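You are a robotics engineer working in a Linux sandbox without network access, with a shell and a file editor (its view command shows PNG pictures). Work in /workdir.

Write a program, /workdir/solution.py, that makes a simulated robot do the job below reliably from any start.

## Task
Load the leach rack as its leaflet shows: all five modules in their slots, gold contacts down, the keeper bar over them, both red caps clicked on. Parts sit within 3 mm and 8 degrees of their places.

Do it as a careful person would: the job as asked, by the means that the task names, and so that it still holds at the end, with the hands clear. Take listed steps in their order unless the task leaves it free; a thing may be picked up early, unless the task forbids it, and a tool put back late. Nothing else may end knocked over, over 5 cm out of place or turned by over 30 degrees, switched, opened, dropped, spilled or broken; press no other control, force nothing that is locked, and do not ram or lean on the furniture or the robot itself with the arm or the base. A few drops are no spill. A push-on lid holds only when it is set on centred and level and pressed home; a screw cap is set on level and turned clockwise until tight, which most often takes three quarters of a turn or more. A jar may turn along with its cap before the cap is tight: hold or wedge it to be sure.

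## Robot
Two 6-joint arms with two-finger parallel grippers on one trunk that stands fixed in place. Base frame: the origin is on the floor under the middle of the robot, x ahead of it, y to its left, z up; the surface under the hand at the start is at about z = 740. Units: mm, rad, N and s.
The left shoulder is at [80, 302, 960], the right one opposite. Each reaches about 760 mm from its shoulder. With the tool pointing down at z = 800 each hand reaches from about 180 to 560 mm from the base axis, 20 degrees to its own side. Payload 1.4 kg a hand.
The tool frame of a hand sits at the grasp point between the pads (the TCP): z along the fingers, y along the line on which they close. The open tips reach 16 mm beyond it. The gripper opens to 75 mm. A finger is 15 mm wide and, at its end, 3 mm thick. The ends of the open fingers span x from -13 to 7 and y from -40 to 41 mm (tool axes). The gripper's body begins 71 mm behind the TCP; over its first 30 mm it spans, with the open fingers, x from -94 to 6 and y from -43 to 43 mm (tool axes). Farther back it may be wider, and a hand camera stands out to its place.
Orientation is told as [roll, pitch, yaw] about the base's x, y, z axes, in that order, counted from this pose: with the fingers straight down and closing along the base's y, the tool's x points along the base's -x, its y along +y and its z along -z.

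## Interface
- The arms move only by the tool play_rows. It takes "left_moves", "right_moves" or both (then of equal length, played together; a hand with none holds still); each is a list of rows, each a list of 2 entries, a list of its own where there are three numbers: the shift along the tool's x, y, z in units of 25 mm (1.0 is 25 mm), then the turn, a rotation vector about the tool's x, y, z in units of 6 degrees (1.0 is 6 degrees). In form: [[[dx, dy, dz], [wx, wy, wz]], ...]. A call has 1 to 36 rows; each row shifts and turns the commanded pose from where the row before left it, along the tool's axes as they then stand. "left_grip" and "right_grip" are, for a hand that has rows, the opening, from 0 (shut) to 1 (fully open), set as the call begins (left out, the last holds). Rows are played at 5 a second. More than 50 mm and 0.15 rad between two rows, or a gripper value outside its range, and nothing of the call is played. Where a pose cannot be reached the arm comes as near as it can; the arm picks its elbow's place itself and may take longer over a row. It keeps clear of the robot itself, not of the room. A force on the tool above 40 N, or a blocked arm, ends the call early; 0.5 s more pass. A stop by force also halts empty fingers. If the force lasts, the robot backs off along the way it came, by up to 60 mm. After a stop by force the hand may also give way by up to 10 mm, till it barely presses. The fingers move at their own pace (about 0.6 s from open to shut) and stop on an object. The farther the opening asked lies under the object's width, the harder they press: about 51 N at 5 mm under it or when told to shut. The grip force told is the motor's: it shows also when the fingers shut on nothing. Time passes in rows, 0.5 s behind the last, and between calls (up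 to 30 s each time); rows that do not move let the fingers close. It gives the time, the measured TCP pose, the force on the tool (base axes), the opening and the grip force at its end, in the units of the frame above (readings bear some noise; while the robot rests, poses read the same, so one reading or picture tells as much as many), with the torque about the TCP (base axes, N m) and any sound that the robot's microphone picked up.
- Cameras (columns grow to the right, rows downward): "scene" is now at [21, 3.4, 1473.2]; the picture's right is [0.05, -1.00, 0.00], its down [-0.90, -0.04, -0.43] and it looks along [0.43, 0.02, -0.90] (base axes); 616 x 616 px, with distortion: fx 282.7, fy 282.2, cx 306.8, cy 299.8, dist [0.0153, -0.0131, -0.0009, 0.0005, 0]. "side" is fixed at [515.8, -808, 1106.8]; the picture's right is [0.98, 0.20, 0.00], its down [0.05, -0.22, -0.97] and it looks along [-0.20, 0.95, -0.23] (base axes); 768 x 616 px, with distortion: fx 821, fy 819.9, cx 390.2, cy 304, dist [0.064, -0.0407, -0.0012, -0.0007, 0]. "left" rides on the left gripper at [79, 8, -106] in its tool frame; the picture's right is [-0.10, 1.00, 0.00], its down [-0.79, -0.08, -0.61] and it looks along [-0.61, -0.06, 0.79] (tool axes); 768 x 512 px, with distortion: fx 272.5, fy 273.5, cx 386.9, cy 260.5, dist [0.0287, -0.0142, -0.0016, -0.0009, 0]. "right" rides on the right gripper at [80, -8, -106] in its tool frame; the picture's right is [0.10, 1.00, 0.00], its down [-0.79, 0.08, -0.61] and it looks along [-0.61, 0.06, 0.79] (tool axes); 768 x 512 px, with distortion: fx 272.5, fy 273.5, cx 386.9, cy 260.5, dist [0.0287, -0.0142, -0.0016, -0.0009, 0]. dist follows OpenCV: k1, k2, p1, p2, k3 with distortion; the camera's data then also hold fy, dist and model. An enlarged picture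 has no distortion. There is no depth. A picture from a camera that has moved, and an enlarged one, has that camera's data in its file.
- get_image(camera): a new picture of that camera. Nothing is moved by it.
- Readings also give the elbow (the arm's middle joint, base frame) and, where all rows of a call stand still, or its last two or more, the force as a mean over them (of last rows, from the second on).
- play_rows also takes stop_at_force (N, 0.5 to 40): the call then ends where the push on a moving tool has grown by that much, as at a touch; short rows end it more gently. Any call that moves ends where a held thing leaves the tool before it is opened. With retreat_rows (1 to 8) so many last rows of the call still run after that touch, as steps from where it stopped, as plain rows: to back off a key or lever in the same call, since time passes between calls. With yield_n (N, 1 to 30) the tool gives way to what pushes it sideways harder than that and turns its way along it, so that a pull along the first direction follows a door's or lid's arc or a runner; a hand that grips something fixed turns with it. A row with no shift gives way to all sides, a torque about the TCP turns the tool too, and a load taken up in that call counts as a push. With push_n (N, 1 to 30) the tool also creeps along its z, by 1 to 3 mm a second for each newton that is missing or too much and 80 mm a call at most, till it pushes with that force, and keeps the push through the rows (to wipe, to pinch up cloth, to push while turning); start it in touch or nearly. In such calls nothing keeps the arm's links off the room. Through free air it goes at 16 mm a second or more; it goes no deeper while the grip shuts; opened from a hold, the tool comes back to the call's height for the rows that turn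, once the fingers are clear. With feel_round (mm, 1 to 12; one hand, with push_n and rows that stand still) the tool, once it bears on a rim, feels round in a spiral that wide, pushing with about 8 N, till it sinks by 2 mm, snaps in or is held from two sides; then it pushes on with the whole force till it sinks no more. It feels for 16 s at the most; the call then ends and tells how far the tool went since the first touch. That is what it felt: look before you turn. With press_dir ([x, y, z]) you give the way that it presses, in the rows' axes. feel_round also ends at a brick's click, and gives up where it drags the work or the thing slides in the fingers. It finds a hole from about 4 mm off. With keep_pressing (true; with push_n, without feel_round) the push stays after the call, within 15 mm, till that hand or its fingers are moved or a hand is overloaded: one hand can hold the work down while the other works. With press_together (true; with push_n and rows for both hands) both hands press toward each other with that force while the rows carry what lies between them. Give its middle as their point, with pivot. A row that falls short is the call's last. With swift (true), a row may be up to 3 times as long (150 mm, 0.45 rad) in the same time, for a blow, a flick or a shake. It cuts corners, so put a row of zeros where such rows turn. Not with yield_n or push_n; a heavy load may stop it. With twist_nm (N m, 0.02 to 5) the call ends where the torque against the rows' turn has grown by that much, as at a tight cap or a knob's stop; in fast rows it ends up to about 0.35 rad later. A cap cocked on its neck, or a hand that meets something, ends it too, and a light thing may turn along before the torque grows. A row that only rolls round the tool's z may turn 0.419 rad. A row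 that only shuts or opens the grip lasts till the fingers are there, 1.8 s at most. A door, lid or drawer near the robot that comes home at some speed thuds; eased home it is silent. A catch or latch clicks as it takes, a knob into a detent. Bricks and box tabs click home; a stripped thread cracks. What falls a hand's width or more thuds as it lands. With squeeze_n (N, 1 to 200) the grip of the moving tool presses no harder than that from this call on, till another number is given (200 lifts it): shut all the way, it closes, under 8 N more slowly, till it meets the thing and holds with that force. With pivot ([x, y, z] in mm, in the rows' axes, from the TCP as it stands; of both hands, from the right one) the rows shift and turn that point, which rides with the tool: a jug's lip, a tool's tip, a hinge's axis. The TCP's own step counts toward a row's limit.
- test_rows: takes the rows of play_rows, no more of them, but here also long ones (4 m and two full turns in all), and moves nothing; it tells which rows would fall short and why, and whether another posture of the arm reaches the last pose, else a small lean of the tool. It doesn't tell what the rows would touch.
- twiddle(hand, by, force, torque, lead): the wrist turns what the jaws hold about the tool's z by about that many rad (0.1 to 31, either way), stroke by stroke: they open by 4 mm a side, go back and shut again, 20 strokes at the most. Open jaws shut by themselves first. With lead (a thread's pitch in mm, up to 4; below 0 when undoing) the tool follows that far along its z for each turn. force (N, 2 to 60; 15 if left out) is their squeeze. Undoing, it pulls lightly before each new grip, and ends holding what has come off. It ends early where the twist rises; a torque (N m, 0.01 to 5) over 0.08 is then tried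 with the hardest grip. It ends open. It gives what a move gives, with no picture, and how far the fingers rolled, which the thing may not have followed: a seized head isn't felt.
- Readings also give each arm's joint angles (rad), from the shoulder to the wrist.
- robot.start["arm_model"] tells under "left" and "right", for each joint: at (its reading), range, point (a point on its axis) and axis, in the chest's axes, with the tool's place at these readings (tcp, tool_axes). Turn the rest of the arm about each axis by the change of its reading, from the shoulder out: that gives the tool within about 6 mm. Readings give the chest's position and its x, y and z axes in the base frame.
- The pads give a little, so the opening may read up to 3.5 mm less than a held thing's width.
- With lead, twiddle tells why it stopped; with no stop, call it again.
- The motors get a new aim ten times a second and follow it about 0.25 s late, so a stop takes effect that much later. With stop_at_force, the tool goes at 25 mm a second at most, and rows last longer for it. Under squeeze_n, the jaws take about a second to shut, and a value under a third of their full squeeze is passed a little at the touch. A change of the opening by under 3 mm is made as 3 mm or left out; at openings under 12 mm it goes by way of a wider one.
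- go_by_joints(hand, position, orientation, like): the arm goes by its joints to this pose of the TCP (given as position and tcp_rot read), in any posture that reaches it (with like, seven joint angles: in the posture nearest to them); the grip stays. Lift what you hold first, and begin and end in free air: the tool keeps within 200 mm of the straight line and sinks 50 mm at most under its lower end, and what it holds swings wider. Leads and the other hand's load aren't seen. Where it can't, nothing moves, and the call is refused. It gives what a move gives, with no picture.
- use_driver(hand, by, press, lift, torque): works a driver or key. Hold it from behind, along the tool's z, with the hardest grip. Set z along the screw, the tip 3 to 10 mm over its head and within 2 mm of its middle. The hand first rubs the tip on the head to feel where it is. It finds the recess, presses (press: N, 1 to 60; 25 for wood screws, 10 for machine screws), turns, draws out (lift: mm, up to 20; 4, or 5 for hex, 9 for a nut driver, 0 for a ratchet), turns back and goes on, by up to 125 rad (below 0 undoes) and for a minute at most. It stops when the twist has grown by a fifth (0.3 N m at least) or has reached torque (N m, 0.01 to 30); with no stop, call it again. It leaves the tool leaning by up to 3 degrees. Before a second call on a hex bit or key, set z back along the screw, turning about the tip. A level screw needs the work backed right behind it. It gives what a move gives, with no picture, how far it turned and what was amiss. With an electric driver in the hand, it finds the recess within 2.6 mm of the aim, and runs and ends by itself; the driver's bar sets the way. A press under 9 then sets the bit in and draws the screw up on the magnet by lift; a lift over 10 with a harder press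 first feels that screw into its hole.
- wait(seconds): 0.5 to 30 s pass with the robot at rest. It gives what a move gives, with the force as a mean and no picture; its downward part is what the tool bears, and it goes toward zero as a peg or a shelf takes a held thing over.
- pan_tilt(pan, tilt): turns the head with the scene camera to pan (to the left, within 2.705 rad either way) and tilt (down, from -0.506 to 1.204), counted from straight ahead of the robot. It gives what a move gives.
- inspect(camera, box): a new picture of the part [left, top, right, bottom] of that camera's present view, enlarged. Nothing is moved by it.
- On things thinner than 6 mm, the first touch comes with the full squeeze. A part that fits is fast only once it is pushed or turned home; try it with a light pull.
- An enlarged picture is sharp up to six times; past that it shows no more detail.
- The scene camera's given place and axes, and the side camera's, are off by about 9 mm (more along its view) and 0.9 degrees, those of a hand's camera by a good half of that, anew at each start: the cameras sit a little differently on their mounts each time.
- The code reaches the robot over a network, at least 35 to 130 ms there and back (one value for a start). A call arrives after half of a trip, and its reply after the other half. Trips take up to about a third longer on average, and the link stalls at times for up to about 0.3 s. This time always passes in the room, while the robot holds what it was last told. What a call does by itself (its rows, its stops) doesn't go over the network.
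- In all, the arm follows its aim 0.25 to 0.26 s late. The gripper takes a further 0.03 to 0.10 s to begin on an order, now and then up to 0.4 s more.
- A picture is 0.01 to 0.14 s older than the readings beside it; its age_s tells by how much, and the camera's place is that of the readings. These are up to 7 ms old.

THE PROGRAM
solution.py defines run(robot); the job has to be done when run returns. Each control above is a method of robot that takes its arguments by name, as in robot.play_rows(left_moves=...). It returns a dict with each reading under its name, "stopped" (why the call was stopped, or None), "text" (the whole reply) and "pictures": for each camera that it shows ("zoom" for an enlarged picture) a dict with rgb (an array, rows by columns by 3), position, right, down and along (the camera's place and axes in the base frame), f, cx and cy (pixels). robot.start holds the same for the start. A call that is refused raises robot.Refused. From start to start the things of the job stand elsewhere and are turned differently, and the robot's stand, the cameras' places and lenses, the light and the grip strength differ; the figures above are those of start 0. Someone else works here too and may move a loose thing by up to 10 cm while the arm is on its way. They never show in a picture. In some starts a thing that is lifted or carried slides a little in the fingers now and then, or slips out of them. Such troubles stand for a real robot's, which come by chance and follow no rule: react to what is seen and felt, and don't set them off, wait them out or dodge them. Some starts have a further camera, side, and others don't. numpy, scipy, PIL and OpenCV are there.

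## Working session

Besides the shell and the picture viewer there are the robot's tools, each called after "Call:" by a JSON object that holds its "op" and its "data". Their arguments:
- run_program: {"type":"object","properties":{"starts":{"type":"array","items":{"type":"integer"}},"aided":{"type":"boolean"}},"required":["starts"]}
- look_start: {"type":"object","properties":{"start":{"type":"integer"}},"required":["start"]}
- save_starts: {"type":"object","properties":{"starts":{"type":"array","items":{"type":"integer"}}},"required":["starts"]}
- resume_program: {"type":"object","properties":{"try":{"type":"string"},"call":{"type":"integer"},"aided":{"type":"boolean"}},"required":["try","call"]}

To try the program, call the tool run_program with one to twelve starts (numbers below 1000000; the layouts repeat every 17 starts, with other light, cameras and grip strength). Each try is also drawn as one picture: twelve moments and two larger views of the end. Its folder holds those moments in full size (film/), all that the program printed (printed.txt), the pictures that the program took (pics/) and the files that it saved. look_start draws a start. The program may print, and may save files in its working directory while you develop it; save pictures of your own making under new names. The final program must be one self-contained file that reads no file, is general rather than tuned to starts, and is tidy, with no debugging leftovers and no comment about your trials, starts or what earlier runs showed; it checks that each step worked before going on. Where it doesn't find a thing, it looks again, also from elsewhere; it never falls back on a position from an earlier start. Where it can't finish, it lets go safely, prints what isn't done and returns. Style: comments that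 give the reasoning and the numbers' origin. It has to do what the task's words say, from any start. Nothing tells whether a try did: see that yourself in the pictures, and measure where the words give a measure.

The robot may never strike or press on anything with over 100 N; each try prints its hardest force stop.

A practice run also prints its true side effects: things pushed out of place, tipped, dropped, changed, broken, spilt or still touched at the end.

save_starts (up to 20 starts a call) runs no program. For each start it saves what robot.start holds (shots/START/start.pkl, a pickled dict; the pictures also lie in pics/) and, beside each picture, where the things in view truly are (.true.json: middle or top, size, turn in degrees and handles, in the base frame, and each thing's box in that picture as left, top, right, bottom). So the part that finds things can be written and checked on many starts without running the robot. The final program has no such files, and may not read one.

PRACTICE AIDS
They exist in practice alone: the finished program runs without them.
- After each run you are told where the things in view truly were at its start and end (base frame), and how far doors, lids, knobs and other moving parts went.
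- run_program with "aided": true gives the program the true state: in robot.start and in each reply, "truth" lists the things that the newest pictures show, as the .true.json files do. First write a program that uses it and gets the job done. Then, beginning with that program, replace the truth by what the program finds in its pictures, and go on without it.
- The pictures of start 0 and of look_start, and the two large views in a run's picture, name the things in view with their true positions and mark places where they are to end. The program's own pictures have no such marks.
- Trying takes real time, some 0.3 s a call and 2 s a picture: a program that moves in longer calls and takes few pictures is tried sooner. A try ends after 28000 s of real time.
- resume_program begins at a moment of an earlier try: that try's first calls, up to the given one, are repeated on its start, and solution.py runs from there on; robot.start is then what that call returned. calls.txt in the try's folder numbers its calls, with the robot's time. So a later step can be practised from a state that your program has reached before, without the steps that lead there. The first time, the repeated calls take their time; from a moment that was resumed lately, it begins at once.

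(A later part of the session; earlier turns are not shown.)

Call:
{"op": "run_program", "data": {"starts": [1015,1016,1017,1018,1019,1021,1023,1028,1031,1038,1040,1045]}}

```text
start 1015: the program ran to its end; ended at 376 s after 239 calls; force stops 0; side effects: none; picture: runs/044_start1015/film.png
truly, at the start (base frame, mm): scrap module middle [440.0, 205.0, 764.0], turned 0.0 degrees; laptop scrap module middle [480.0, -60.0, 763.0], turned 0.0 degrees; scrap module middle [440.0, 250.0, 764.0], turned 0.0 degrees; laptop scrap module middle [480.0, -105.0, 763.0], turned 0.0 degrees; scrap module middle [440.0, 295.0, 764.0], turned 0.0 degrees; keeper bar middle [306.0, -59.0, 762.0], turned 175.0 degrees; post cap middle [558.0, -102.0, 756.0], turned 65.0 degrees; post cap middle [525.0, -153.0, 756.0], turned 80.0 degrees; folded scrub top middle [459.0, -374.0, 769.0], turned -89.0 degrees; folded scrub top middle [476.0, -369.0, 749.0], turned -91.0 degrees; rack kit board middle [440.0, 70.0, 749.0], turned -90.0 degrees; leach rack middle [470.0, 70.0, 776.0], turned -90.0 degrees; blue scrub top middle [470.0, 535.0, 758.0], its own corners (two of the hem, then the upper outer ends) [[387.0, 731.0, 742.0], [254.0, 380.0, 741.0], [563.0, 314.0, 741.0], [531.0, 813.0, 747.0]], the middle of its top edge [585.0, 535.0, 752.0], 38% lying open
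truly, at the end (base frame, mm): scrap module middle [514.0, 69.0, 771.0], turned -90.0 degrees; laptop scrap module middle [492.0, 70.0, 771.0], turned -90.0 degrees; scrap module middle [470.0, 69.0, 771.0], turned -90.0 degrees; laptop scrap module middle [448.0, 69.0, 771.0], turned 90.0 degrees; scrap module middle [426.0, 69.0, 771.0], turned -90.0 degrees; keeper bar middle [471.0, 69.0, 801.0], turned -90.0 degrees; post cap middle [538.0, 70.0, 804.0], turned 73.0 degrees; post cap middle [402.0, 70.0, 804.0], turned 86.0 degrees; folded scrub top middle [459.0, -374.0, 769.0], turned -89.0 degrees; folded scrub top middle [476.0, -369.0, 749.0], turned -91.0 degrees; blue scrub top middle [470.0, 535.0, 758.0], its own corners (two of the hem, then the upper outer ends) [[387.0, 731.0, 742.0], [254.0, 380.0, 741.0], [562.0, 313.0, 740.0], [531.0, 813.0, 747.0]], the middle of its top edge [585.0, 535.0, 752.0], 38% lying open
The rack is loaded: five modules, the keeper bar and both caps.

start 1016: the program ran to its end; ended at 449 s after 281 calls; force stops 0; side effects: none; picture: runs/044_start1016/film.png
truly, at the start (base frame, mm): scrap module middle [390.0, 105.0, 764.0], turned 0.0 degrees; laptop scrap module middle [430.0, -160.0, 763.0], turned 0.0 degrees; scrap module middle [390.0, 150.0, 764.0], turned 0.0 degrees; laptop scrap module middle [430.0, -205.0, 763.0], turned 0.0 degrees; scrap module middle [390.0, 195.0, 764.0], turned 0.0 degrees; keeper bar middle [420.0, -262.0, 762.0], turned -90.0 degrees; post cap middle [286.0, -151.0, 756.0], turned -66.0 degrees; post cap middle [237.0, -111.0, 748.0], turned 97.0 degrees; folded scrub top middle [409.0, -474.0, 769.0], turned -89.0 degrees; folded scrub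 top middle [426.0, -469.0, 749.0], turned -91.0 degrees; blue scrub top middle [420.0, 435.0, 758.0], its own corners (two of the hem, then the upper outer ends) [[337.0, 631.0, 742.0], [204.0, 280.0, 741.0], [513.0, 214.0, 741.0], [481.0, 713.0, 747.0]], the middle of its top edge [535.0, 436.0, 752.0], 38% lying open; rack kit board middle [390.0, -30.0, 749.0], turned -90.0 degrees; leach rack middle [420.0, -30.0, 776.0], turned -90.0 degrees; leach rack leaflet middle [661.0, -12.0, 873.0], turned -89.0 degrees
truly, at the end (base frame, mm): scrap module middle [465.0, -30.0, 771.0], turned 90.0 degrees; laptop scrap module middle [443.0, -31.0, 771.0], turned 90.0 degrees; scrap module middle [421.0, -31.0, 771.0], turned -90.0 degrees; laptop scrap module middle [399.0, -30.0, 771.0], turned 90.0 degrees; scrap module middle [377.0, -31.0, 771.0], turned -90.0 degrees; keeper bar middle [421.0, -31.0, 801.0], turned -90.0 degrees; post cap middle [488.0, -30.0, 804.0], turned -138.0 degrees; post cap middle [352.0, -30.0, 804.0], turned -115.0 degrees; folded scrub top middle [409.0, -474.0, 769.0], turned -89.0 degrees; folded scrub top middle [426.0, -469.0, 749.0], turned -91.0 degrees; blue scrub top middle [420.0, 435.0, 758.0], its own corners (two of the hem, then the upper outer ends) [[337.0, 631.0, 742.0], [204.0, 280.0, 741.0], [512.0, 214.0, 740.0], [481.0, 713.0, 747.0]], the middle of its top edge [535.0, 436.0, 752.0], 38% lying open
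Trying again: the cap is not where it was.
The rack is loaded: five modules, the keeper bar and both caps.

start 1017: the program ran to its end; ended at 355 s after 222 calls; force stops 0; side effects: none; picture: runs/044_start1017/film.png
truly, at the start (base frame, mm): scrap module middle [440.0, 5.0, 764.0], turned 0.0 degrees; laptop scrap module middle [480.0, -260.0, 763.0], turned 0.0 degrees; scrap module middle [440.0, 50.0, 764.0], turned 0.0 degrees; laptop scrap module middle [480.0, -305.0, 763.0], turned 0.0 degrees; scrap module middle [440.0, 95.0, 764.0], turned 0.0 degrees; keeper bar middle [470.0, -362.0, 762.0], turned -90.0 degrees; post cap middle [329.0, 43.0, 757.0], turned -137.0 degrees; post cap middle [551.0, -309.0, 756.0], turned -28.0 degrees; folded scrub top middle [459.0, -574.0, 769.0], turned -89.0 degrees; folded scrub top middle [476.0, -569.0, 749.0], turned -91.0 degrees; blue scrub top middle [470.0, 335.0, 758.0], its own corners (two of the hem, then the upper outer ends) [[387.0, 531.0, 742.0], [254.0, 180.0, 741.0], [563.0, 114.0, 741.0], [531.0, 613.0, 747.0]], the middle of its top edge [585.0, 336.0, 752.0], 38% lying open; rack kit board middle [440.0, -130.0, 749.0], turned -90.0 degrees; leach rack middle [470.0, -130.0, 776.0], turned -90.0 degrees
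truly, at the end (base frame, mm): scrap module middle [514.0, -131.0, 771.0], turned 90.0 degrees; laptop scrap module middle [448.0, -130.0, 771.0], turned 90.0 degrees; scrap module middle [470.0, -131.0, 771.0], turned 90.0 degrees; laptop scrap module middle [492.0, -131.0, 771.0], turned 90.0 degrees; scrap module middle [426.0, -130.0, 771.0], turned 90.0 degrees; keeper bar middle [471.0, -130.0, 801.0], turned -90.0 degrees; post cap middle [538.0, -130.0, 804.0], turned 159.0 degrees; post cap middle [402.0, -130.0, 804.0], turned -3.0 degrees; folded scrub top middle [459.0, -574.0, 769.0], turned -89.0 degrees; blue scrub top middle [470.0, 335.0, 758.0], its own corners (two of the hem, then the upper outer ends) [[387.0, 531.0, 742.0], [254.0, 180.0, 741.0], [562.0, 114.0, 741.0], [531.0, 613.0, 747.0]], the middle of its top edge [585.0, 336.0, 752.0], 38% lying open; folded scrub top middle [476.0, -569.0, 749.0], turned -91.0 degrees; rack kit board middle [440.0, -130.0, 749.0], turned -90.0 degrees; leach rack middle [470.0, -130.0, 776.0], turned -90.0 degrees
The rack is loaded: five modules, the keeper bar and both caps.

start 1018: the program ran to its end; ended at 360 s after 214 calls; force stops 0; side effects: none; picture: runs/044_start1018/film.png
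truly, at the start (base frame, mm): scrap module middle [440.0, 205.0, 764.0], turned 0.0 degrees; laptop scrap module middle [480.0, -60.0, 763.0], turned 0.0 degrees; scrap module middle [440.0, 250.0, 764.0], turned 0.0 degrees; laptop scrap module middle [480.0, -105.0, 763.0], turned 0.0 degrees; scrap module middle [440.0, 295.0, 764.0], turned 0.0 degrees; keeper bar middle [470.0, -162.0, 762.0], turned -90.0 degrees; post cap middle [412.0, -41.0, 756.0], turned -77.0 degrees; post cap middle [350.0, 1.0, 756.0], turned -84.0 degrees; folded scrub top middle [459.0, -374.0, 769.0], turned -89.0 degrees; folded scrub top middle [476.0, -369.0, 749.0], turned -91.0 degrees; rack kit board middle [440.0, 70.0, 749.0], turned -90.0 degrees; leach rack middle [470.0, 70.0, 776.0], turned -90.0 degrees; blue scrub top middle [470.0, 535.0, 758.0], its own corners (two of the hem, then the upper outer ends) [[387.0, 731.0, 742.0], [254.0, 380.0, 741.0], [562.0, 314.0, 741.0], [531.0, 813.0, 747.0]], the middle of its top edge [585.0, 536.0, 752.0], 38% lying open
truly, at the end (base frame, mm): scrap module middle [514.0, 69.0, 772.0], turned -90.0 degrees; laptop scrap module middle [492.0, 69.0, 772.0], turned -90.0 degrees; scrap module middle [470.0, 71.0, 772.0], turned -90.0 degrees; laptop scrap module middle [448.0, 69.0, 772.0], turned 90.0 degrees; scrap module middle [426.0, 71.0, 772.0], turned -90.0 degrees; keeper bar middle [470.0, 69.0, 802.0], turned -90.0 degrees; post cap middle [402.0, 70.0, 804.0], turned -74.0 degrees; post cap middle [538.0, 70.0, 804.0], turned 6.0 degrees; folded scrub top middle [459.0, -374.0, 769.0], turned -89.0 degrees; blue scrub top middle [470.0, 535.0, 758.0], its own corners (two of the hem, then the upper outer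 ends) [[387.0, 731.0, 742.0], [254.0, 380.0, 741.0], [562.0, 314.0, 740.0], [531.0, 813.0, 747.0]], the middle of its top edge [585.0, 536.0, 752.0], 38% lying open; folded scrub top middle [476.0, -369.0, 749.0], turned -91.0 degrees; rack kit board middle [440.0, 70.0, 750.0], turned -90.0 degrees
The rack is loaded: five modules, the keeper bar and both caps.

start 1019: the program ran to its end; ended at 334 s after 196 calls; force stops 0; side effects: none; picture: runs/044_start1019/film.png
truly, at the start (base frame, mm): scrap module middle [390.0, 155.0, 764.0], turned 0.0 degrees; laptop scrap module middle [430.0, -110.0, 763.0], turned 0.0 degrees; scrap module middle [390.0, 200.0, 764.0], turned 0.0 degrees; laptop scrap module middle [430.0, -155.0, 763.0], turned 0.0 degrees; scrap module middle [390.0, 245.0, 764.0], turned 0.0 degrees; keeper bar middle [420.0, -212.0, 762.0], turned -90.0 degrees; post cap middle [292.0, 11.0, 756.0], turned -36.0 degrees; post cap middle [408.0, -79.0, 756.0], turned 70.0 degrees; rack kit board middle [390.0, 20.0, 749.0], turned -90.0 degrees; leach rack middle [420.0, 20.0, 776.0], turned -90.0 degrees; blue scrub top middle [420.0, 485.0, 758.0], its own corners (two of the hem, then the upper outer ends) [[337.0, 681.0, 742.0], [204.0, 330.0, 741.0], [513.0, 264.0, 741.0], [481.0, 763.0, 747.0]], the middle of its top edge [535.0, 485.0, 752.0], 38% lying open; leach rack leaflet middle [661.0, 15.0, 873.0], turned -90.0 degrees
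truly, at the end (base frame, mm): scrap module middle [465.0, 20.0, 771.0], turned -90.0 degrees; laptop scrap module middle [398.0, 20.0, 771.0], turned 90.0 degrees; scrap module middle [420.0, 20.0, 771.0], turned -90.0 degrees; laptop scrap module middle [442.0, 20.0, 771.0], turned 90.0 degrees; scrap module middle [376.0, 20.0, 771.0], turned -90.0 degrees; keeper bar middle [421.0, 20.0, 801.0], turned -90.0 degrees; post cap middle [488.0, 20.0, 804.0], turned 60.0 degrees; post cap middle [352.0, 20.0, 804.0], turned 64.0 degrees; folded scrub top middle [409.0, -424.0, 769.0], turned -89.0 degrees; blue scrub top middle [420.0, 485.0, 758.0], its own corners (two of the hem, then the upper outer ends) [[337.0, 681.0, 742.0], [204.0, 330.0, 741.0], [511.0, 263.0, 740.0], [481.0, 763.0, 747.0]], the middle of its top edge [535.0, 485.0, 752.0], 38% lying open; folded scrub top middle [426.0, -419.0, 749.0], turned -91.0 degrees; green scrub top middle [667.0, 504.0, 757.0], its own corners (two of the hem, then the upper outer ends) [[889.0, 312.0, 742.0], [825.0, 688.0, 742.0], [562.0, 777.0, 747.0], [575.0, 300.0, 744.0]], the middle of its top edge [552.0, 514.0, 742.0], 37% lying open
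The rack is loaded: five modules, the keeper bar and both caps.

start 1021: the program ran to its end; ended at 508 s after 260 calls; force stops 0; side effects: none; picture: runs/044_start1021/film.png
truly, at the start (base frame, mm): scrap module middle [490.0, 55.0, 764.0], turned 0.0 degrees; laptop scrap module middle [530.0, -210.0, 763.0], turned 0.0 degrees; scrap module middle [490.0, 100.0, 764.0], turned 0.0 degrees; laptop scrap module middle [530.0, -255.0, 763.0], turned 0.0 degrees; scrap module middle [490.0, 145.0, 764.0], turned 0.0 degrees; keeper bar middle [343.0, -215.0, 760.0], turned 23.0 degrees; post cap middle [643.0, -287.0, 748.0], turned -87.0 degrees; post cap middle [445.0, -289.0, 756.0], turned -164.0 degrees; folded scrub top middle [509.0, -524.0, 769.0], turned -89.0 degrees; folded scrub top middle [526.0, -519.0, 749.0], turned -91.0 degrees; rack kit board middle [490.0, -80.0, 749.0], turned -90.0 degrees; leach rack middle [520.0, -80.0, 776.0], turned -90.0 degrees; blue scrub top middle [520.0, 385.0, 758.0], its own corners (two of the hem, then the upper outer ends) [[437.0, 581.0, 742.0], [304.0, 230.0, 741.0], [613.0, 164.0, 741.0], [581.0, 663.0, 747.0]], the middle of its top edge [635.0, 385.0, 752.0], 38% lying open
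truly, at the end (base frame, mm): scrap module middle [564.0, -81.0, 771.0], turned 90.0 degrees; laptop scrap module middle [498.0, -80.0, 771.0], turned 90.0 degrees; scrap module middle [520.0, -80.0, 771.0], turned 90.0 degrees; laptop scrap module middle [542.0, -81.0, 771.0], turned 90.0 degrees; scrap module middle [476.0, -81.0, 771.0], turned -90.0 degrees; keeper bar middle [520.0, -81.0, 801.0], turned -90.0 degrees; post cap middle [452.0, -80.0, 804.0], turned -117.0 degrees; post cap middle [588.0, -80.0, 804.0], turned -92.0 degrees; folded scrub top middle [509.0, -524.0, 769.0], turned -89.0 degrees; folded scrub top middle [526.0, -519.0, 749.0], turned -91.0 degrees; blue scrub top middle [520.0, 385.0, 758.0], its own corners (two of the hem, then the upper outer ends) [[437.0, 581.0, 742.0], [304.0, 230.0, 741.0], [612.0, 163.0, 740.0], [581.0, 663.0, 747.0]], the middle of its top edge [635.0, 385.0, 752.0], 38% lying open
The rack is loaded: five modules, the keeper bar and both caps.

start 1023: the program ran to its end; ended at 470 s after 276 calls; force stops 0; side effects: none; picture: runs/044_start1023/film.png
truly, at the start (base frame, mm): scrap module middle [540.0, 155.0, 764.0], turned 0.0 degrees; laptop scrap module middle [580.0, -110.0, 763.0], turned 0.0 degrees; scrap module middle [540.0, 200.0, 764.0], turned 0.0 degrees; laptop scrap module middle [580.0, -155.0, 763.0], turned 0.0 degrees; scrap module middle [540.0, 245.0, 764.0], turned 0.0 degrees; keeper bar middle [462.0, -157.0, 762.0], turned -50.0 degrees; post cap middle [424.0, -73.0, 756.0], turned 140.0 degrees; post cap middle [669.0, -88.0, 756.0], turned -89.0 degrees; folded scrub top middle [559.0, -424.0, 769.0], turned -89.0 degrees; folded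 scrub top middle [576.0, -419.0, 749.0], turned -91.0 degrees; rack kit board middle [540.0, 20.0, 749.0], turned -90.0 degrees; leach rack middle [570.0, 20.0, 776.0], turned -90.0 degrees; blue scrub top middle [570.0, 485.0, 758.0], its own corners (two of the hem, then the upper outer ends) [[487.0, 681.0, 742.0], [354.0, 330.0, 741.0], [663.0, 264.0, 741.0], [631.0, 763.0, 747.0]], the middle of its top edge [685.0, 485.0, 752.0], 38% lying open
truly, at the end (base frame, mm): scrap module middle [577.0, 21.0, 772.0], turned -91.0 degrees; laptop scrap module middle [511.0, 21.0, 772.0], turned 89.0 degrees; scrap module middle [489.0, 22.0, 772.0], turned -91.0 degrees; laptop scrap module middle [555.0, 20.0, 772.0], turned 89.0 degrees; scrap module middle [533.0, 21.0, 772.0], turned -91.0 degrees; keeper bar middle [533.0, 21.0, 802.0], turned -91.0 degrees; post cap middle [601.0, 20.0, 804.0], turned 170.0 degrees; post cap middle [465.0, 22.0, 804.0], turned -117.0 degrees; folded scrub top middle [559.0, -424.0, 769.0], turned -89.0 degrees; blue scrub top middle [570.0, 485.0, 758.0], its own corners (two of the hem, then the upper outer ends) [[487.0, 681.0, 742.0], [354.0, 330.0, 741.0], [662.0, 264.0, 741.0], [631.0, 763.0, 747.0]], the middle of its top edge [685.0, 485.0, 752.0], 38% lying open; folded scrub top middle [576.0, -419.0, 749.0], turned -91.0 degrees
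The rack is loaded: five modules, the keeper bar and both caps.

start 1028: the program ran to its end; ended at 383 s after 231 calls; force stops 0; side effects: none; picture: runs/044_start1028/film.png
truly, at the start (base frame, mm): scrap module middle [440.0, 205.0, 764.0], turned 0.0 degrees; laptop scrap module middle [480.0, -60.0, 763.0], turned 0.0 degrees; scrap module middle [440.0, 250.0, 764.0], turned 0.0 degrees; laptop scrap module middle [480.0, -105.0, 763.0], turned 0.0 degrees; scrap module middle [440.0, 295.0, 764.0], turned 0.0 degrees; keeper bar middle [303.0, 108.0, 762.0], turned -139.0 degrees; post cap middle [539.0, 208.0, 757.0], turned 136.0 degrees; post cap middle [565.0, -58.0, 756.0], turned 44.0 degrees; folded scrub top middle [459.0, -374.0, 769.0], turned -89.0 degrees; folded scrub top middle [476.0, -369.0, 749.0], turned -91.0 degrees; blue scrub top middle [470.0, 535.0, 758.0], its own corners (two of the hem, then the upper outer ends) [[387.0, 731.0, 742.0], [254.0, 380.0, 741.0], [563.0, 314.0, 741.0], [531.0, 813.0, 747.0]], the middle of its top edge [585.0, 535.0, 752.0], 38% lying open; rack kit board middle [440.0, 70.0, 749.0], turned -90.0 degrees; leach rack middle [470.0, 70.0, 776.0], turned -90.0 degrees
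truly, at the end (base frame, mm): scrap module middle [514.0, 69.0, 772.0], turned -90.0 degrees; laptop scrap module middle [492.0, 70.0, 772.0], turned -90.0 degrees; scrap module middle [470.0, 69.0, 772.0], turned -90.0 degrees; laptop scrap module middle [448.0, 69.0, 772.0], turned 90.0 degrees; scrap module middle [426.0, 70.0, 772.0], turned -90.0 degrees; keeper bar middle [470.0, 69.0, 802.0], turned -90.0 degrees; post cap middle [538.0, 70.0, 804.0], turned 111.0 degrees; post cap middle [402.0, 70.0, 804.0], turned 108.0 degrees; folded scrub top middle [459.0, -374.0, 769.0], turned -89.0 degrees; blue scrub top middle [470.0, 535.0, 758.0], its own corners (two of the hem, then the upper outer ends) [[387.0, 731.0, 742.0], [254.0, 380.0, 741.0], [563.0, 314.0, 740.0], [531.0, 813.0, 747.0]], the middle of its top edge [585.0, 535.0, 752.0], 38% lying open; folded scrub top middle [476.0, -369.0, 749.0], turned -91.0 degrees
The rack is loaded: five modules, the keeper bar and both caps.

start 1031: the program ran to its end; ended at 416 s after 267 calls; force stops 0; side effects: none; picture: runs/044_start1031/film.png
truly, at the start (base frame, mm): scrap module middle [490.0, 105.0, 764.0], turned 0.0 degrees; laptop scrap module middle [530.0, -160.0, 763.0], turned 0.0 degrees; scrap module middle [490.0, 150.0, 764.0], turned 0.0 degrees; laptop scrap module middle [530.0, -205.0, 763.0], turned 0.0 degrees; scrap module middle [490.0, 195.0, 764.0], turned 0.0 degrees; keeper bar middle [356.0, -128.0, 762.0], turned 15.0 degrees; post cap middle [457.0, -200.0, 756.0], turned 125.0 degrees; post cap middle [340.0, -261.0, 748.0], turned -123.0 degrees; folded scrub top middle [509.0, -474.0, 769.0], turned -89.0 degrees; folded scrub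 top middle [526.0, -469.0, 749.0], turned -91.0 degrees; rack kit board middle [490.0, -30.0, 749.0], turned -90.0 degrees; leach rack middle [520.0, -30.0, 776.0], turned -90.0 degrees; blue scrub top middle [520.0, 435.0, 758.0], its own corners (two of the hem, then the upper outer ends) [[437.0, 631.0, 742.0], [304.0, 280.0, 741.0], [613.0, 214.0, 741.0], [581.0, 713.0, 747.0]], the middle of its top edge [635.0, 435.0, 752.0], 38% lying open
truly, at the end (base frame, mm): scrap module middle [531.0, -32.0, 772.0], turned -90.0 degrees; laptop scrap module middle [465.0, -31.0, 772.0], turned 90.0 degrees; scrap module middle [487.0, -32.0, 772.0], turned -90.0 degrees; laptop scrap module middle [509.0, -32.0, 772.0], turned 90.0 degrees; scrap module middle [443.0, -32.0, 772.0], turned -90.0 degrees; keeper bar middle [488.0, -32.0, 802.0], turned -90.0 degrees; post cap middle [555.0, -32.0, 804.0], turned 46.0 degrees; post cap middle [419.0, -32.0, 804.0], turned -96.0 degrees; folded scrub top middle [509.0, -474.0, 769.0], turned -89.0 degrees; blue scrub top middle [520.0, 435.0, 758.0], its own corners (two of the hem, then the upper outer ends) [[437.0, 631.0, 742.0], [304.0, 280.0, 741.0], [612.0, 214.0, 740.0], [581.0, 713.0, 747.0]], the middle of its top edge [635.0, 435.0, 752.0], 38% lying open; folded scrub top middle [526.0, -469.0, 749.0], turned -91.0 degrees
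The rack is loaded: five modules, the keeper bar and both caps.

start 1038: the program ran to its end; ended at 516 s after 268 calls; force stops 0; side effects: none; picture: runs/044_start1038/film.png
truly, at the start (base frame, mm): scrap module middle [490.0, 55.0, 764.0], turned 0.0 degrees; laptop scrap module middle [530.0, -210.0, 763.0], turned 0.0 degrees; scrap module middle [490.0, 100.0, 764.0], turned 0.0 degrees; laptop scrap module middle [530.0, -255.0, 763.0], turned 0.0 degrees; scrap module middle [490.0, 145.0, 764.0], turned 0.0 degrees; keeper bar middle [344.0, -215.0, 760.0], turned 23.0 degrees; post cap middle [643.0, -286.0, 748.0], turned -87.0 degrees; post cap middle [445.0, -289.0, 756.0], turned -164.0 degrees; folded scrub top middle [509.0, -524.0, 769.0], turned -89.0 degrees; folded scrub top middle [526.0, -519.0, 749.0], turned -91.0 degrees; rack kit board middle [490.0, -80.0, 749.0], turned -90.0 degrees; leach rack middle [520.0, -80.0, 776.0], turned -90.0 degrees; blue scrub top middle [520.0, 385.0, 758.0], its own corners (two of the hem, then the upper outer ends) [[437.0, 581.0, 742.0], [304.0, 230.0, 741.0], [613.0, 164.0, 741.0], [581.0, 663.0, 747.0]], the middle of its top edge [635.0, 386.0, 752.0], 38% lying open
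truly, at the end (base frame, mm): scrap module middle [564.0, -79.0, 772.0], turned 90.0 degrees; laptop scrap module middle [498.0, -80.0, 772.0], turned 90.0 degrees; scrap module middle [520.0, -79.0, 772.0], turned 90.0 degrees; laptop scrap module middle [542.0, -80.0, 772.0], turned 90.0 degrees; scrap module middle [476.0, -80.0, 772.0], turned -90.0 degrees; keeper bar middle [521.0, -80.0, 802.0], turned -90.0 degrees; post cap middle [452.0, -80.0, 804.0], turned -115.0 degrees; post cap middle [588.0, -80.0, 804.0], turned 127.0 degrees; folded scrub top middle [509.0, -524.0, 769.0], turned -89.0 degrees; folded scrub top middle [526.0, -519.0, 749.0], turned -91.0 degrees; blue scrub top middle [520.0, 385.0, 758.0], its own corners (two of the hem, then the upper outer ends) [[437.0, 581.0, 742.0], [304.0, 230.0, 741.0], [613.0, 164.0, 740.0], [581.0, 663.0, 747.0]], the middle of its top edge [635.0, 386.0, 752.0], 38% lying open
Trying again: the cap is not where it was.
The rack is loaded: five modules, the keeper bar and both caps.

start 1040: the program ran to its end; ended at 450 s after 277 calls; force stops 0; side effects: none; picture: runs/044_start1040/film.png
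truly, at the start (base frame, mm): scrap module middle [540.0, 155.0, 764.0], turned 0.0 degrees; laptop scrap module middle [580.0, -110.0, 763.0], turned 0.0 degrees; scrap module middle [540.0, 200.0, 764.0], turned 0.0 degrees; laptop scrap module middle [580.0, -155.0, 763.0], turned 0.0 degrees; scrap module middle [540.0, 245.0, 764.0], turned 0.0 degrees; keeper bar middle [462.0, -157.0, 762.0], turned -50.0 degrees; post cap middle [424.0, -73.0, 756.0], turned 140.0 degrees; post cap middle [669.0, -88.0, 756.0], turned -89.0 degrees; folded scrub top middle [559.0, -424.0, 769.0], turned -89.0 degrees; folded scrub top middle [576.0, -419.0, 749.0], turned -91.0 degrees; rack kit board middle [540.0, 20.0, 749.0], turned -90.0 degrees; leach rack middle [570.0, 20.0, 776.0], turned -90.0 degrees; blue scrub top middle [570.0, 485.0, 758.0], its own corners (two of the hem, then the upper outer ends) [[487.0, 681.0, 742.0], [354.0, 330.0, 741.0], [663.0, 264.0, 741.0], [631.0, 763.0, 747.0]], the middle of its top edge [685.0, 485.0, 752.0], 38% lying open
truly, at the end (base frame, mm): scrap module middle [578.0, 19.0, 771.0], turned -91.0 degrees; laptop scrap module middle [557.0, 19.0, 771.0], turned 89.0 degrees; scrap module middle [491.0, 22.0, 771.0], turned -91.0 degrees; laptop scrap module middle [513.0, 21.0, 771.0], turned 89.0 degrees; scrap module middle [535.0, 20.0, 771.0], turned -91.0 degrees; keeper bar middle [535.0, 20.0, 801.0], turned -91.0 degrees; post cap middle [603.0, 18.0, 804.0], turned 169.0 degrees; post cap middle [467.0, 22.0, 804.0], turned -117.0 degrees; folded scrub top middle [559.0, -424.0, 769.0], turned -89.0 degrees; blue scrub top middle [571.0, 485.0, 758.0], its own corners (two of the hem, then the upper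 outer ends) [[487.0, 681.0, 742.0], [354.0, 330.0, 741.0], [662.0, 263.0, 740.0], [631.0, 763.0, 747.0]], the middle of its top edge [685.0, 485.0, 752.0], 38% lying open; folded scrub top middle [576.0, -419.0, 749.0], turned -91.0 degrees
The rack is loaded: five modules, the keeper bar and both caps.

start 1045: the program ran to its end; ended at 349 s after 207 calls; force stops 0; side effects: none; picture: runs/044_start1045/film.png
truly, at the start (base frame, mm): scrap module middle [440.0, 205.0, 764.0], turned 0.0 degrees; laptop scrap module middle [480.0, -60.0, 763.0], turned 0.0 degrees; scrap module middle [440.0, 250.0, 764.0], turned 0.0 degrees; laptop scrap module middle [480.0, -105.0, 763.0], turned 0.0 degrees; scrap module middle [440.0, 295.0, 764.0], turned 0.0 degrees; keeper bar middle [303.0, 108.0, 762.0], turned -139.0 degrees; post cap middle [539.0, 208.0, 757.0], turned 136.0 degrees; post cap middle [565.0, -58.0, 756.0], turned 44.0 degrees; folded scrub top middle [459.0, -374.0, 769.0], turned -89.0 degrees; folded scrub top middle [476.0, -369.0, 749.0], turned -91.0 degrees; rack kit board middle [440.0, 70.0, 749.0], turned -90.0 degrees; leach rack middle [470.0, 70.0, 776.0], turned -90.0 degrees; blue scrub top middle [470.0, 535.0, 758.0], its own corners (two of the hem, then the upper outer ends) [[387.0, 731.0, 742.0], [254.0, 380.0, 741.0], [563.0, 314.0, 741.0], [531.0, 813.0, 747.0]], the middle of its top edge [585.0, 535.0, 752.0], 38% lying open
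truly, at the end (base frame, mm): scrap module middle [514.0, 69.0, 771.0], turned -90.0 degrees; laptop scrap module middle [492.0, 70.0, 771.0], turned -90.0 degrees; scrap module middle [470.0, 70.0, 771.0], turned -90.0 degrees; laptop scrap module middle [448.0, 70.0, 771.0], turned 90.0 degrees; scrap module middle [426.0, 70.0, 771.0], turned -90.0 degrees; keeper bar middle [470.0, 70.0, 801.0], turned -90.0 degrees; post cap middle [538.0, 70.0, 804.0], turned 110.0 degrees; post cap middle [402.0, 70.0, 804.0], turned 135.0 degrees; folded scrub top middle [459.0, -374.0, 769.0], turned -89.0 degrees; blue scrub top middle [470.0, 535.0, 758.0], its own corners (two of the hem, then the upper outer ends) [[387.0, 731.0, 742.0], [254.0, 380.0, 741.0], [562.0, 313.0, 740.0], [531.0, 813.0, 747.0]], the middle of its top edge [585.0, 535.0, 752.0], 38% lying open; folded scrub top middle [476.0, -369.0, 749.0], turned -91.0 degrees
The rack is loaded: five modules, the keeper bar and both caps.
```

Call:
{"op": "run_program", "data": {"starts": [309,814,817,2000,2001,2002,2003,2004]}}

```text
start 309: the program ran to its end; ended at 423 s after 234 calls; force stops 0; side effects: none; picture: runs/045_start309/film.png
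truly, at the start (base frame, mm): scrap module middle [540.0, 155.0, 764.0], turned 0.0 degrees; laptop scrap module middle [580.0, -110.0, 763.0], turned 0.0 degrees; scrap module middle [540.0, 200.0, 764.0], turned 0.0 degrees; laptop scrap module middle [580.0, -155.0, 763.0], turned 0.0 degrees; scrap module middle [540.0, 245.0, 764.0], turned 0.0 degrees; keeper bar middle [462.0, -157.0, 762.0], turned -50.0 degrees; post cap middle [424.0, -73.0, 756.0], turned 140.0 degrees; post cap middle [669.0, -88.0, 756.0], turned -89.0 degrees; folded scrub top middle [559.0, -424.0, 769.0], turned -89.0 degrees; folded scrub top middle [576.0, -419.0, 749.0], turned -91.0 degrees; rack kit board middle [540.0, 20.0, 749.0], turned -90.0 degrees; leach rack middle [570.0, 20.0, 776.0], turned -90.0 degrees; blue scrub top middle [570.0, 485.0, 758.0], its own corners (two of the hem, then the upper outer ends) [[487.0, 681.0, 742.0], [354.0, 330.0, 741.0], [662.0, 264.0, 741.0], [631.0, 763.0, 747.0]], the middle of its top edge [685.0, 486.0, 752.0], 38% lying open
truly, at the end (base frame, mm): scrap module middle [574.0, 18.0, 772.0], turned -91.0 degrees; laptop scrap module middle [509.0, 20.0, 772.0], turned 89.0 degrees; scrap module middle [486.0, 20.0, 772.0], turned -91.0 degrees; laptop scrap module middle [553.0, 19.0, 772.0], turned 89.0 degrees; scrap module middle [530.0, 19.0, 772.0], turned -91.0 degrees; keeper bar middle [531.0, 20.0, 802.0], turned -91.0 degrees; post cap middle [598.0, 18.0, 804.0], turned 160.0 degrees; post cap middle [462.0, 21.0, 804.0], turned -115.0 degrees; folded scrub top middle [559.0, -424.0, 769.0], turned -89.0 degrees; blue scrub top middle [570.0, 485.0, 758.0], its own corners (two of the hem, then the upper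 outer ends) [[487.0, 681.0, 742.0], [354.0, 330.0, 741.0], [662.0, 264.0, 740.0], [631.0, 763.0, 747.0]], the middle of its top edge [685.0, 486.0, 752.0], 38% lying open; folded scrub top middle [576.0, -419.0, 749.0], turned -91.0 degrees
The rack is loaded: five modules, the keeper bar and both caps.

start 814: the program ran to its end; ended at 356 s after 222 calls; force stops 0; side effects: none; picture: runs/045_start814/film.png
truly, at the start (base frame, mm): scrap module middle [440.0, 205.0, 764.0], turned 0.0 degrees; laptop scrap module middle [480.0, -60.0, 763.0], turned 0.0 degrees; scrap module middle [440.0, 250.0, 764.0], turned 0.0 degrees; laptop scrap module middle [480.0, -105.0, 763.0], turned 0.0 degrees; scrap module middle [440.0, 295.0, 764.0], turned 0.0 degrees; keeper bar middle [470.0, -162.0, 762.0], turned -90.0 degrees; post cap middle [412.0, -41.0, 756.0], turned -77.0 degrees; post cap middle [350.0, 1.0, 756.0], turned -84.0 degrees; folded scrub top middle [459.0, -374.0, 769.0], turned -89.0 degrees; folded scrub top middle [476.0, -369.0, 749.0], turned -91.0 degrees; rack kit board middle [440.0, 70.0, 749.0], turned -90.0 degrees; leach rack middle [470.0, 70.0, 776.0], turned -90.0 degrees; blue scrub top middle [470.0, 535.0, 758.0], its own corners (two of the hem, then the upper outer ends) [[387.0, 731.0, 742.0], [254.0, 380.0, 741.0], [562.0, 314.0, 741.0], [531.0, 813.0, 747.0]], the middle of its top edge [585.0, 536.0, 752.0], 38% lying open
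truly, at the end (base frame, mm): scrap module middle [514.0, 69.0, 772.0], turned -90.0 degrees; laptop scrap module middle [492.0, 70.0, 772.0], turned -90.0 degrees; scrap module middle [470.0, 70.0, 772.0], turned -90.0 degrees; laptop scrap module middle [448.0, 70.0, 772.0], turned 90.0 degrees; scrap module middle [426.0, 71.0, 772.0], turned -90.0 degrees; keeper bar middle [470.0, 70.0, 802.0], turned -90.0 degrees; post cap middle [402.0, 70.0, 804.0], turned -75.0 degrees; post cap middle [538.0, 70.0, 804.0], turned -142.0 degrees; folded scrub top middle [459.0, -374.0, 769.0], turned -89.0 degrees; blue scrub top middle [470.0, 535.0, 758.0], its own corners (two of the hem, then the upper outer ends) [[387.0, 731.0, 742.0], [254.0, 380.0, 741.0], [562.0, 314.0, 740.0], [531.0, 813.0, 747.0]], the middle of its top edge [585.0, 536.0, 752.0], 38% lying open; folded scrub top middle [476.0, -369.0, 749.0], turned -91.0 degrees; rack kit board middle [440.0, 70.0, 750.0], turned -90.0 degrees
The rack is loaded: five modules, the keeper bar and both caps.

start 817: the program ran to its end; ended at 688 s after 417 calls; force stops 0; side effects: none; picture: runs/045_start817/film.png
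truly, at the start (base frame, mm): scrap module middle [490.0, 55.0, 764.0], turned 0.0 degrees; laptop scrap module middle [530.0, -210.0, 763.0], turned 0.0 degrees; scrap module middle [490.0, 100.0, 764.0], turned 0.0 degrees; laptop scrap module middle [530.0, -255.0, 763.0], turned 0.0 degrees; scrap module middle [490.0, 145.0, 764.0], turned 0.0 degrees; keeper bar middle [343.0, -215.0, 760.0], turned 23.0 degrees; post cap middle [643.0, -287.0, 748.0], turned -87.0 degrees; post cap middle [445.0, -289.0, 756.0], turned -164.0 degrees; rack kit board middle [490.0, -80.0, 749.0], turned -90.0 degrees; folded scrub top middle [509.0, -524.0, 769.0], turned -89.0 degrees; leach rack middle [520.0, -80.0, 776.0], turned -90.0 degrees; folded scrub top middle [526.0, -519.0, 749.0], turned -91.0 degrees; blue scrub top middle [520.0, 385.0, 758.0], its own corners (two of the hem, then the upper outer ends) [[437.0, 581.0, 742.0], [304.0, 230.0, 741.0], [613.0, 164.0, 741.0], [581.0, 663.0, 747.0]], the middle of its top edge [635.0, 385.0, 752.0], 38% lying open
truly, at the end (base frame, mm): scrap module middle [565.0, -79.0, 772.0], turned 90.0 degrees; laptop scrap module middle [498.0, -81.0, 772.0], turned 90.0 degrees; scrap module middle [520.0, -80.0, 772.0], turned 90.0 degrees; laptop scrap module middle [543.0, -80.0, 772.0], turned 90.0 degrees; scrap module middle [476.0, -79.0, 772.0], turned -90.0 degrees; keeper bar middle [521.0, -81.0, 802.0], turned -90.0 degrees; post cap middle [655.0, -344.0, 748.0], turned 145.0 degrees; post cap middle [588.0, -80.0, 804.0], turned 132.0 degrees; folded scrub top middle [509.0, -524.0, 769.0], turned -89.0 degrees; folded scrub top middle [526.0, -519.0, 749.0], turned -91.0 degrees; blue scrub top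 middle [520.0, 385.0, 758.0], its own corners (two of the hem, then the upper outer ends) [[437.0, 581.0, 742.0], [304.0, 230.0, 741.0], [612.0, 164.0, 740.0], [581.0, 663.0, 747.0]], the middle of its top edge [635.0, 385.0, 752.0], 38% lying open
Trying again: the cap is not where it was.
Trying again: the cap is not where it was.
Trying again: the cap is not where it was.
Trying again: the fingers missed the cap.
Trying again: the cap is not where it was.
Trying again: the right arm was stopped: stopped in row 14 (right hand): the arm was blocked; the commanded pose is now the measured one.
Trying again: the cap is not where it was.
Trying again: a cap lies out of reach.
Not finished: the cap is not where it was. Not in place: 1 x cap

start 2000: the program ran to its end; ended at 513 s after 343 calls; force stops 0; side effects: none; picture: runs/045_start2000/film.png
truly, at the start (base frame, mm): scrap module middle [490.0, 105.0, 764.0], turned 0.0 degrees; laptop scrap module middle [530.0, -160.0, 763.0], turned 0.0 degrees; scrap module middle [490.0, 150.0, 764.0], turned 0.0 degrees; laptop scrap module middle [530.0, -205.0, 763.0], turned 0.0 degrees; scrap module middle [490.0, 195.0, 764.0], turned 0.0 degrees; keeper bar middle [356.0, -128.0, 762.0], turned 15.0 degrees; post cap middle [457.0, -200.0, 756.0], turned 125.0 degrees; post cap middle [340.0, -261.0, 748.0], turned -123.0 degrees; rack kit board middle [490.0, -30.0, 749.0], turned -90.0 degrees; leach rack middle [520.0, -30.0, 776.0], turned -90.0 degrees; blue scrub top middle [520.0, 435.0, 758.0], its own corners (two of the hem, then the upper outer ends) [[437.0, 631.0, 742.0], [304.0, 280.0, 741.0], [613.0, 214.0, 741.0], [581.0, 713.0, 747.0]], the middle of its top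 edge [635.0, 435.0, 752.0], 38% lying open
truly, at the end (base frame, mm): scrap module middle [531.0, -34.0, 772.0], turned -90.0 degrees; laptop scrap module middle [465.0, -34.0, 772.0], turned 90.0 degrees; scrap module middle [487.0, -33.0, 772.0], turned -90.0 degrees; laptop scrap module middle [509.0, -34.0, 772.0], turned 90.0 degrees; scrap module middle [443.0, -34.0, 772.0], turned -90.0 degrees; keeper bar middle [487.0, -34.0, 802.0], turned -90.0 degrees; post cap middle [555.0, -33.0, 804.0], turned 18.0 degrees; post cap middle [419.0, -33.0, 804.0], turned -75.0 degrees; folded scrub top middle [509.0, -474.0, 769.0], turned -89.0 degrees; blue scrub top middle [520.0, 435.0, 758.0], its own corners (two of the hem, then the upper outer ends) [[437.0, 631.0, 742.0], [304.0, 280.0, 741.0], [612.0, 213.0, 740.0], [581.0, 713.0, 747.0]], the middle of its top edge [635.0, 435.0, 752.0], 38% lying open; folded scrub top middle [526.0, -469.0, 749.0], turned -91.0 degrees
Trying again: the cap is not where it was.
The rack is loaded: five modules, the keeper bar and both caps.

start 2001: the program ran to its end; ended at 346 s after 210 calls; force stops 0; side effects: none; picture: runs/045_start2001/film.png
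truly, at the start (base frame, mm): scrap module middle [440.0, 205.0, 764.0], turned 0.0 degrees; laptop scrap module middle [480.0, -60.0, 763.0], turned 0.0 degrees; scrap module middle [440.0, 250.0, 764.0], turned 0.0 degrees; laptop scrap module middle [480.0, -105.0, 763.0], turned 0.0 degrees; scrap module middle [440.0, 295.0, 764.0], turned 0.0 degrees; keeper bar middle [306.0, -59.0, 762.0], turned 175.0 degrees; post cap middle [558.0, -102.0, 756.0], turned 65.0 degrees; post cap middle [525.0, -153.0, 756.0], turned 80.0 degrees; folded scrub top middle [459.0, -374.0, 769.0], turned -89.0 degrees; folded scrub top middle [476.0, -369.0, 749.0], turned -91.0 degrees; rack kit board middle [440.0, 70.0, 749.0], turned -90.0 degrees; leach rack middle [470.0, 70.0, 776.0], turned -90.0 degrees; blue scrub top middle [470.0, 535.0, 758.0], its own corners (two of the hem, then the upper outer ends) [[387.0, 731.0, 742.0], [254.0, 380.0, 741.0], [562.0, 314.0, 741.0], [531.0, 813.0, 747.0]], the middle of its top edge [585.0, 536.0, 752.0], 38% lying open
truly, at the end (base frame, mm): scrap module middle [514.0, 70.0, 771.0], turned -90.0 degrees; laptop scrap module middle [493.0, 70.0, 771.0], turned -90.0 degrees; scrap module middle [471.0, 69.0, 771.0], turned -90.0 degrees; laptop scrap module middle [448.0, 69.0, 771.0], turned 90.0 degrees; scrap module middle [426.0, 70.0, 771.0], turned -90.0 degrees; keeper bar middle [471.0, 70.0, 801.0], turned -90.0 degrees; post cap middle [538.0, 70.0, 804.0], turned 68.0 degrees; post cap middle [402.0, 70.0, 804.0], turned 89.0 degrees; folded scrub top middle [459.0, -374.0, 769.0], turned -89.0 degrees; folded scrub top middle [476.0, -369.0, 749.0], turned -91.0 degrees; blue scrub top middle [470.0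, 535.0, 758.0], its own corners (two of the hem, then the upper outer ends) [[387.0, 731.0, 742.0], [254.0, 380.0, 741.0], [561.0, 314.0, 740.0], [531.0, 813.0, 747.0]], the middle of its top edge [585.0, 536.0, 752.0], 38% lying open
The rack is loaded: five modules, the keeper bar and both caps.

start 2002: the program ran to its end; ended at 371 s after 221 calls; force stops 0; side effects: none; picture: runs/045_start2002/film.png
truly, at the start (base frame, mm): scrap module middle [390.0, 105.0, 764.0], turned 0.0 degrees; laptop scrap module middle [430.0, -160.0, 763.0], turned 0.0 degrees; scrap module middle [390.0, 150.0, 764.0], turned 0.0 degrees; laptop scrap module middle [430.0, -205.0, 763.0], turned 0.0 degrees; scrap module middle [390.0, 195.0, 764.0], turned 0.0 degrees; keeper bar middle [420.0, -262.0, 762.0], turned -90.0 degrees; post cap middle [286.0, -151.0, 756.0], turned -66.0 degrees; post cap middle [237.0, -111.0, 748.0], turned 97.0 degrees; rack kit board middle [390.0, -30.0, 749.0], turned -90.0 degrees; leach rack middle [420.0, -30.0, 776.0], turned -90.0 degrees; blue scrub top middle [420.0, 435.0, 758.0], its own corners (two of the hem, then the upper outer ends) [[337.0, 631.0, 742.0], [204.0, 280.0, 741.0], [513.0, 214.0, 741.0], [481.0, 713.0, 747.0]], the middle of its top edge [535.0, 436.0, 752.0], 38% lying open; leach rack leaflet middle [661.0, -12.0, 873.0], turned -89.0 degrees; folded scrub top middle [409.0, -474.0, 769.0], turned -89.0 degrees; folded scrub top middle [426.0, -469.0, 749.0], turned -91.0 degrees
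truly, at the end (base frame, mm): scrap module middle [464.0, -31.0, 771.0], turned 90.0 degrees; laptop scrap module middle [443.0, -31.0, 771.0], turned 90.0 degrees; scrap module middle [421.0, -31.0, 771.0], turned -90.0 degrees; laptop scrap module middle [399.0, -30.0, 771.0], turned 90.0 degrees; scrap module middle [377.0, -30.0, 771.0], turned -90.0 degrees; keeper bar middle [421.0, -30.0, 801.0], turned -90.0 degrees; post cap middle [488.0, -30.0, 804.0], turned -138.0 degrees; post cap middle [352.0, -30.0, 804.0], turned 113.0 degrees; folded scrub top middle [409.0, -474.0, 769.0], turned -89.0 degrees; folded scrub top middle [426.0, -469.0, 749.0], turned -91.0 degrees; blue scrub top middle [420.0, 435.0, 758.0], its own corners (two of the hem, then the upper outer ends) [[337.0, 631.0, 742.0], [204.0, 280.0, 741.0], [511.0, 213.0, 740.0], [481.0, 713.0, 747.0]], the middle of its top edge [535.0, 436.0, 752.0], 38% lying open
The rack is loaded: five modules, the keeper bar and both caps.

start 2003: the program ran to its end; ended at 356 s after 210 calls; force stops 0; side effects: none; picture: runs/045_start2003/film.png
truly, at the start (base frame, mm): scrap module middle [440.0, 5.0, 764.0], turned 0.0 degrees; laptop scrap module middle [480.0, -260.0, 763.0], turned 0.0 degrees; scrap module middle [440.0, 50.0, 764.0], turned 0.0 degrees; laptop scrap module middle [480.0, -305.0, 763.0], turned 0.0 degrees; scrap module middle [440.0, 95.0, 764.0], turned 0.0 degrees; keeper bar middle [470.0, -362.0, 762.0], turned -90.0 degrees; post cap middle [329.0, 43.0, 757.0], turned -137.0 degrees; post cap middle [551.0, -309.0, 756.0], turned -28.0 degrees; blue scrub top middle [470.0, 335.0, 758.0], its own corners (two of the hem,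 then the upper outer ends) [[387.0, 531.0, 742.0], [254.0, 180.0, 741.0], [563.0, 114.0, 741.0], [531.0, 613.0, 747.0]], the middle of its top edge [585.0, 336.0, 752.0], 38% lying open; folded scrub top middle [459.0, -574.0, 769.0], turned -89.0 degrees; folded scrub top middle [476.0, -569.0, 749.0], turned -91.0 degrees; rack kit board middle [440.0, -130.0, 749.0], turned -90.0 degrees; leach rack middle [470.0, -130.0, 776.0], turned -90.0 degrees
truly, at the end (base frame, mm): scrap module middle [514.0, -130.0, 771.0], turned 90.0 degrees; laptop scrap module middle [448.0, -131.0, 771.0], turned 90.0 degrees; scrap module middle [470.0, -130.0, 771.0], turned 90.0 degrees; laptop scrap module middle [492.0, -130.0, 771.0], turned 90.0 degrees; scrap module middle [426.0, -131.0, 771.0], turned 90.0 degrees; keeper bar middle [471.0, -131.0, 801.0], turned -90.0 degrees; post cap middle [538.0, -130.0, 804.0], turned 160.0 degrees; post cap middle [402.0, -130.0, 804.0], turned 11.0 degrees; folded scrub top middle [459.0, -574.0, 769.0], turned -89.0 degrees; blue scrub top middle [470.0, 335.0, 758.0], its own corners (two of the hem, then the upper outer ends) [[387.0, 531.0, 742.0], [254.0, 180.0, 741.0], [562.0, 114.0, 740.0], [531.0, 613.0, 747.0]], the middle of its top edge [585.0, 336.0, 752.0], 38% lying open; folded scrub top middle [476.0, -569.0, 749.0], turned -91.0 degrees; rack kit board middle [440.0, -130.0, 749.0], turned -90.0 degrees; leach rack middle [470.0, -130.0, 776.0], turned -90.0 degrees
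The rack is loaded: five modules, the keeper bar and both caps.

start 2004: the program ran to its end; ended at 372 s after 241 calls; force stops 0; side effects: none; picture: runs/045_start2004/film.png
truly, at the start (base frame, mm): scrap module middle [440.0, 205.0, 764.0], turned 0.0 degrees; laptop scrap module middle [480.0, -60.0, 763.0], turned 0.0 degrees; scrap module middle [440.0, 250.0, 764.0], turned 0.0 degrees; laptop scrap module middle [480.0, -105.0, 763.0], turned 0.0 degrees; scrap module middle [440.0, 295.0, 764.0], turned 0.0 degrees; keeper bar middle [470.0, -162.0, 762.0], turned -90.0 degrees; post cap middle [412.0, -41.0, 756.0], turned -77.0 degrees; post cap middle [350.0, 1.0, 756.0], turned -84.0 degrees; folded scrub top middle [459.0, -374.0, 769.0], turned -89.0 degrees; folded scrub top middle [476.0, -369.0, 749.0], turned -91.0 degrees; rack kit board middle [440.0, 70.0, 749.0], turned -90.0 degrees; leach rack middle [470.0, 70.0, 776.0], turned -90.0 degrees; blue scrub top middle [470.0, 535.0, 758.0], its own corners (two of the hem, then the upper outer ends) [[387.0, 731.0, 742.0], [254.0, 380.0, 741.0], [562.0, 314.0, 741.0], [531.0, 813.0, 747.0]], the middle of its top edge [585.0, 536.0, 752.0], 38% lying open
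truly, at the end (base frame, mm): scrap module middle [514.0, 70.0, 771.0], turned -90.0 degrees; laptop scrap module middle [492.0, 71.0, 771.0], turned -90.0 degrees; scrap module middle [470.0, 70.0, 771.0], turned -90.0 degrees; laptop scrap module middle [448.0, 70.0, 771.0], turned 90.0 degrees; scrap module middle [426.0, 70.0, 771.0], turned -90.0 degrees; keeper bar middle [470.0, 70.0, 802.0], turned -90.0 degrees; post cap middle [402.0, 70.0, 804.0], turned -74.0 degrees; post cap middle [538.0, 70.0, 804.0], turned -137.0 degrees; folded scrub top middle [459.0, -374.0, 769.0], turned -89.0 degrees; blue scrub top middle [470.0, 535.0, 758.0], its own corners (two of the hem, then the upper outer ends) [[387.0, 731.0, 742.0], [254.0, 380.0, 741.0], [562.0, 314.0, 740.0], [531.0, 813.0, 747.0]], the middle of its top edge [585.0, 536.0, 752.0], 38% lying open; folded scrub top middle [476.0, -369.0, 749.0], turned -91.0 degrees; rack kit board middle [440.0, 70.0, 750.0], turned -90.0 degrees
The rack is loaded: five modules, the keeper bar and both caps.
```

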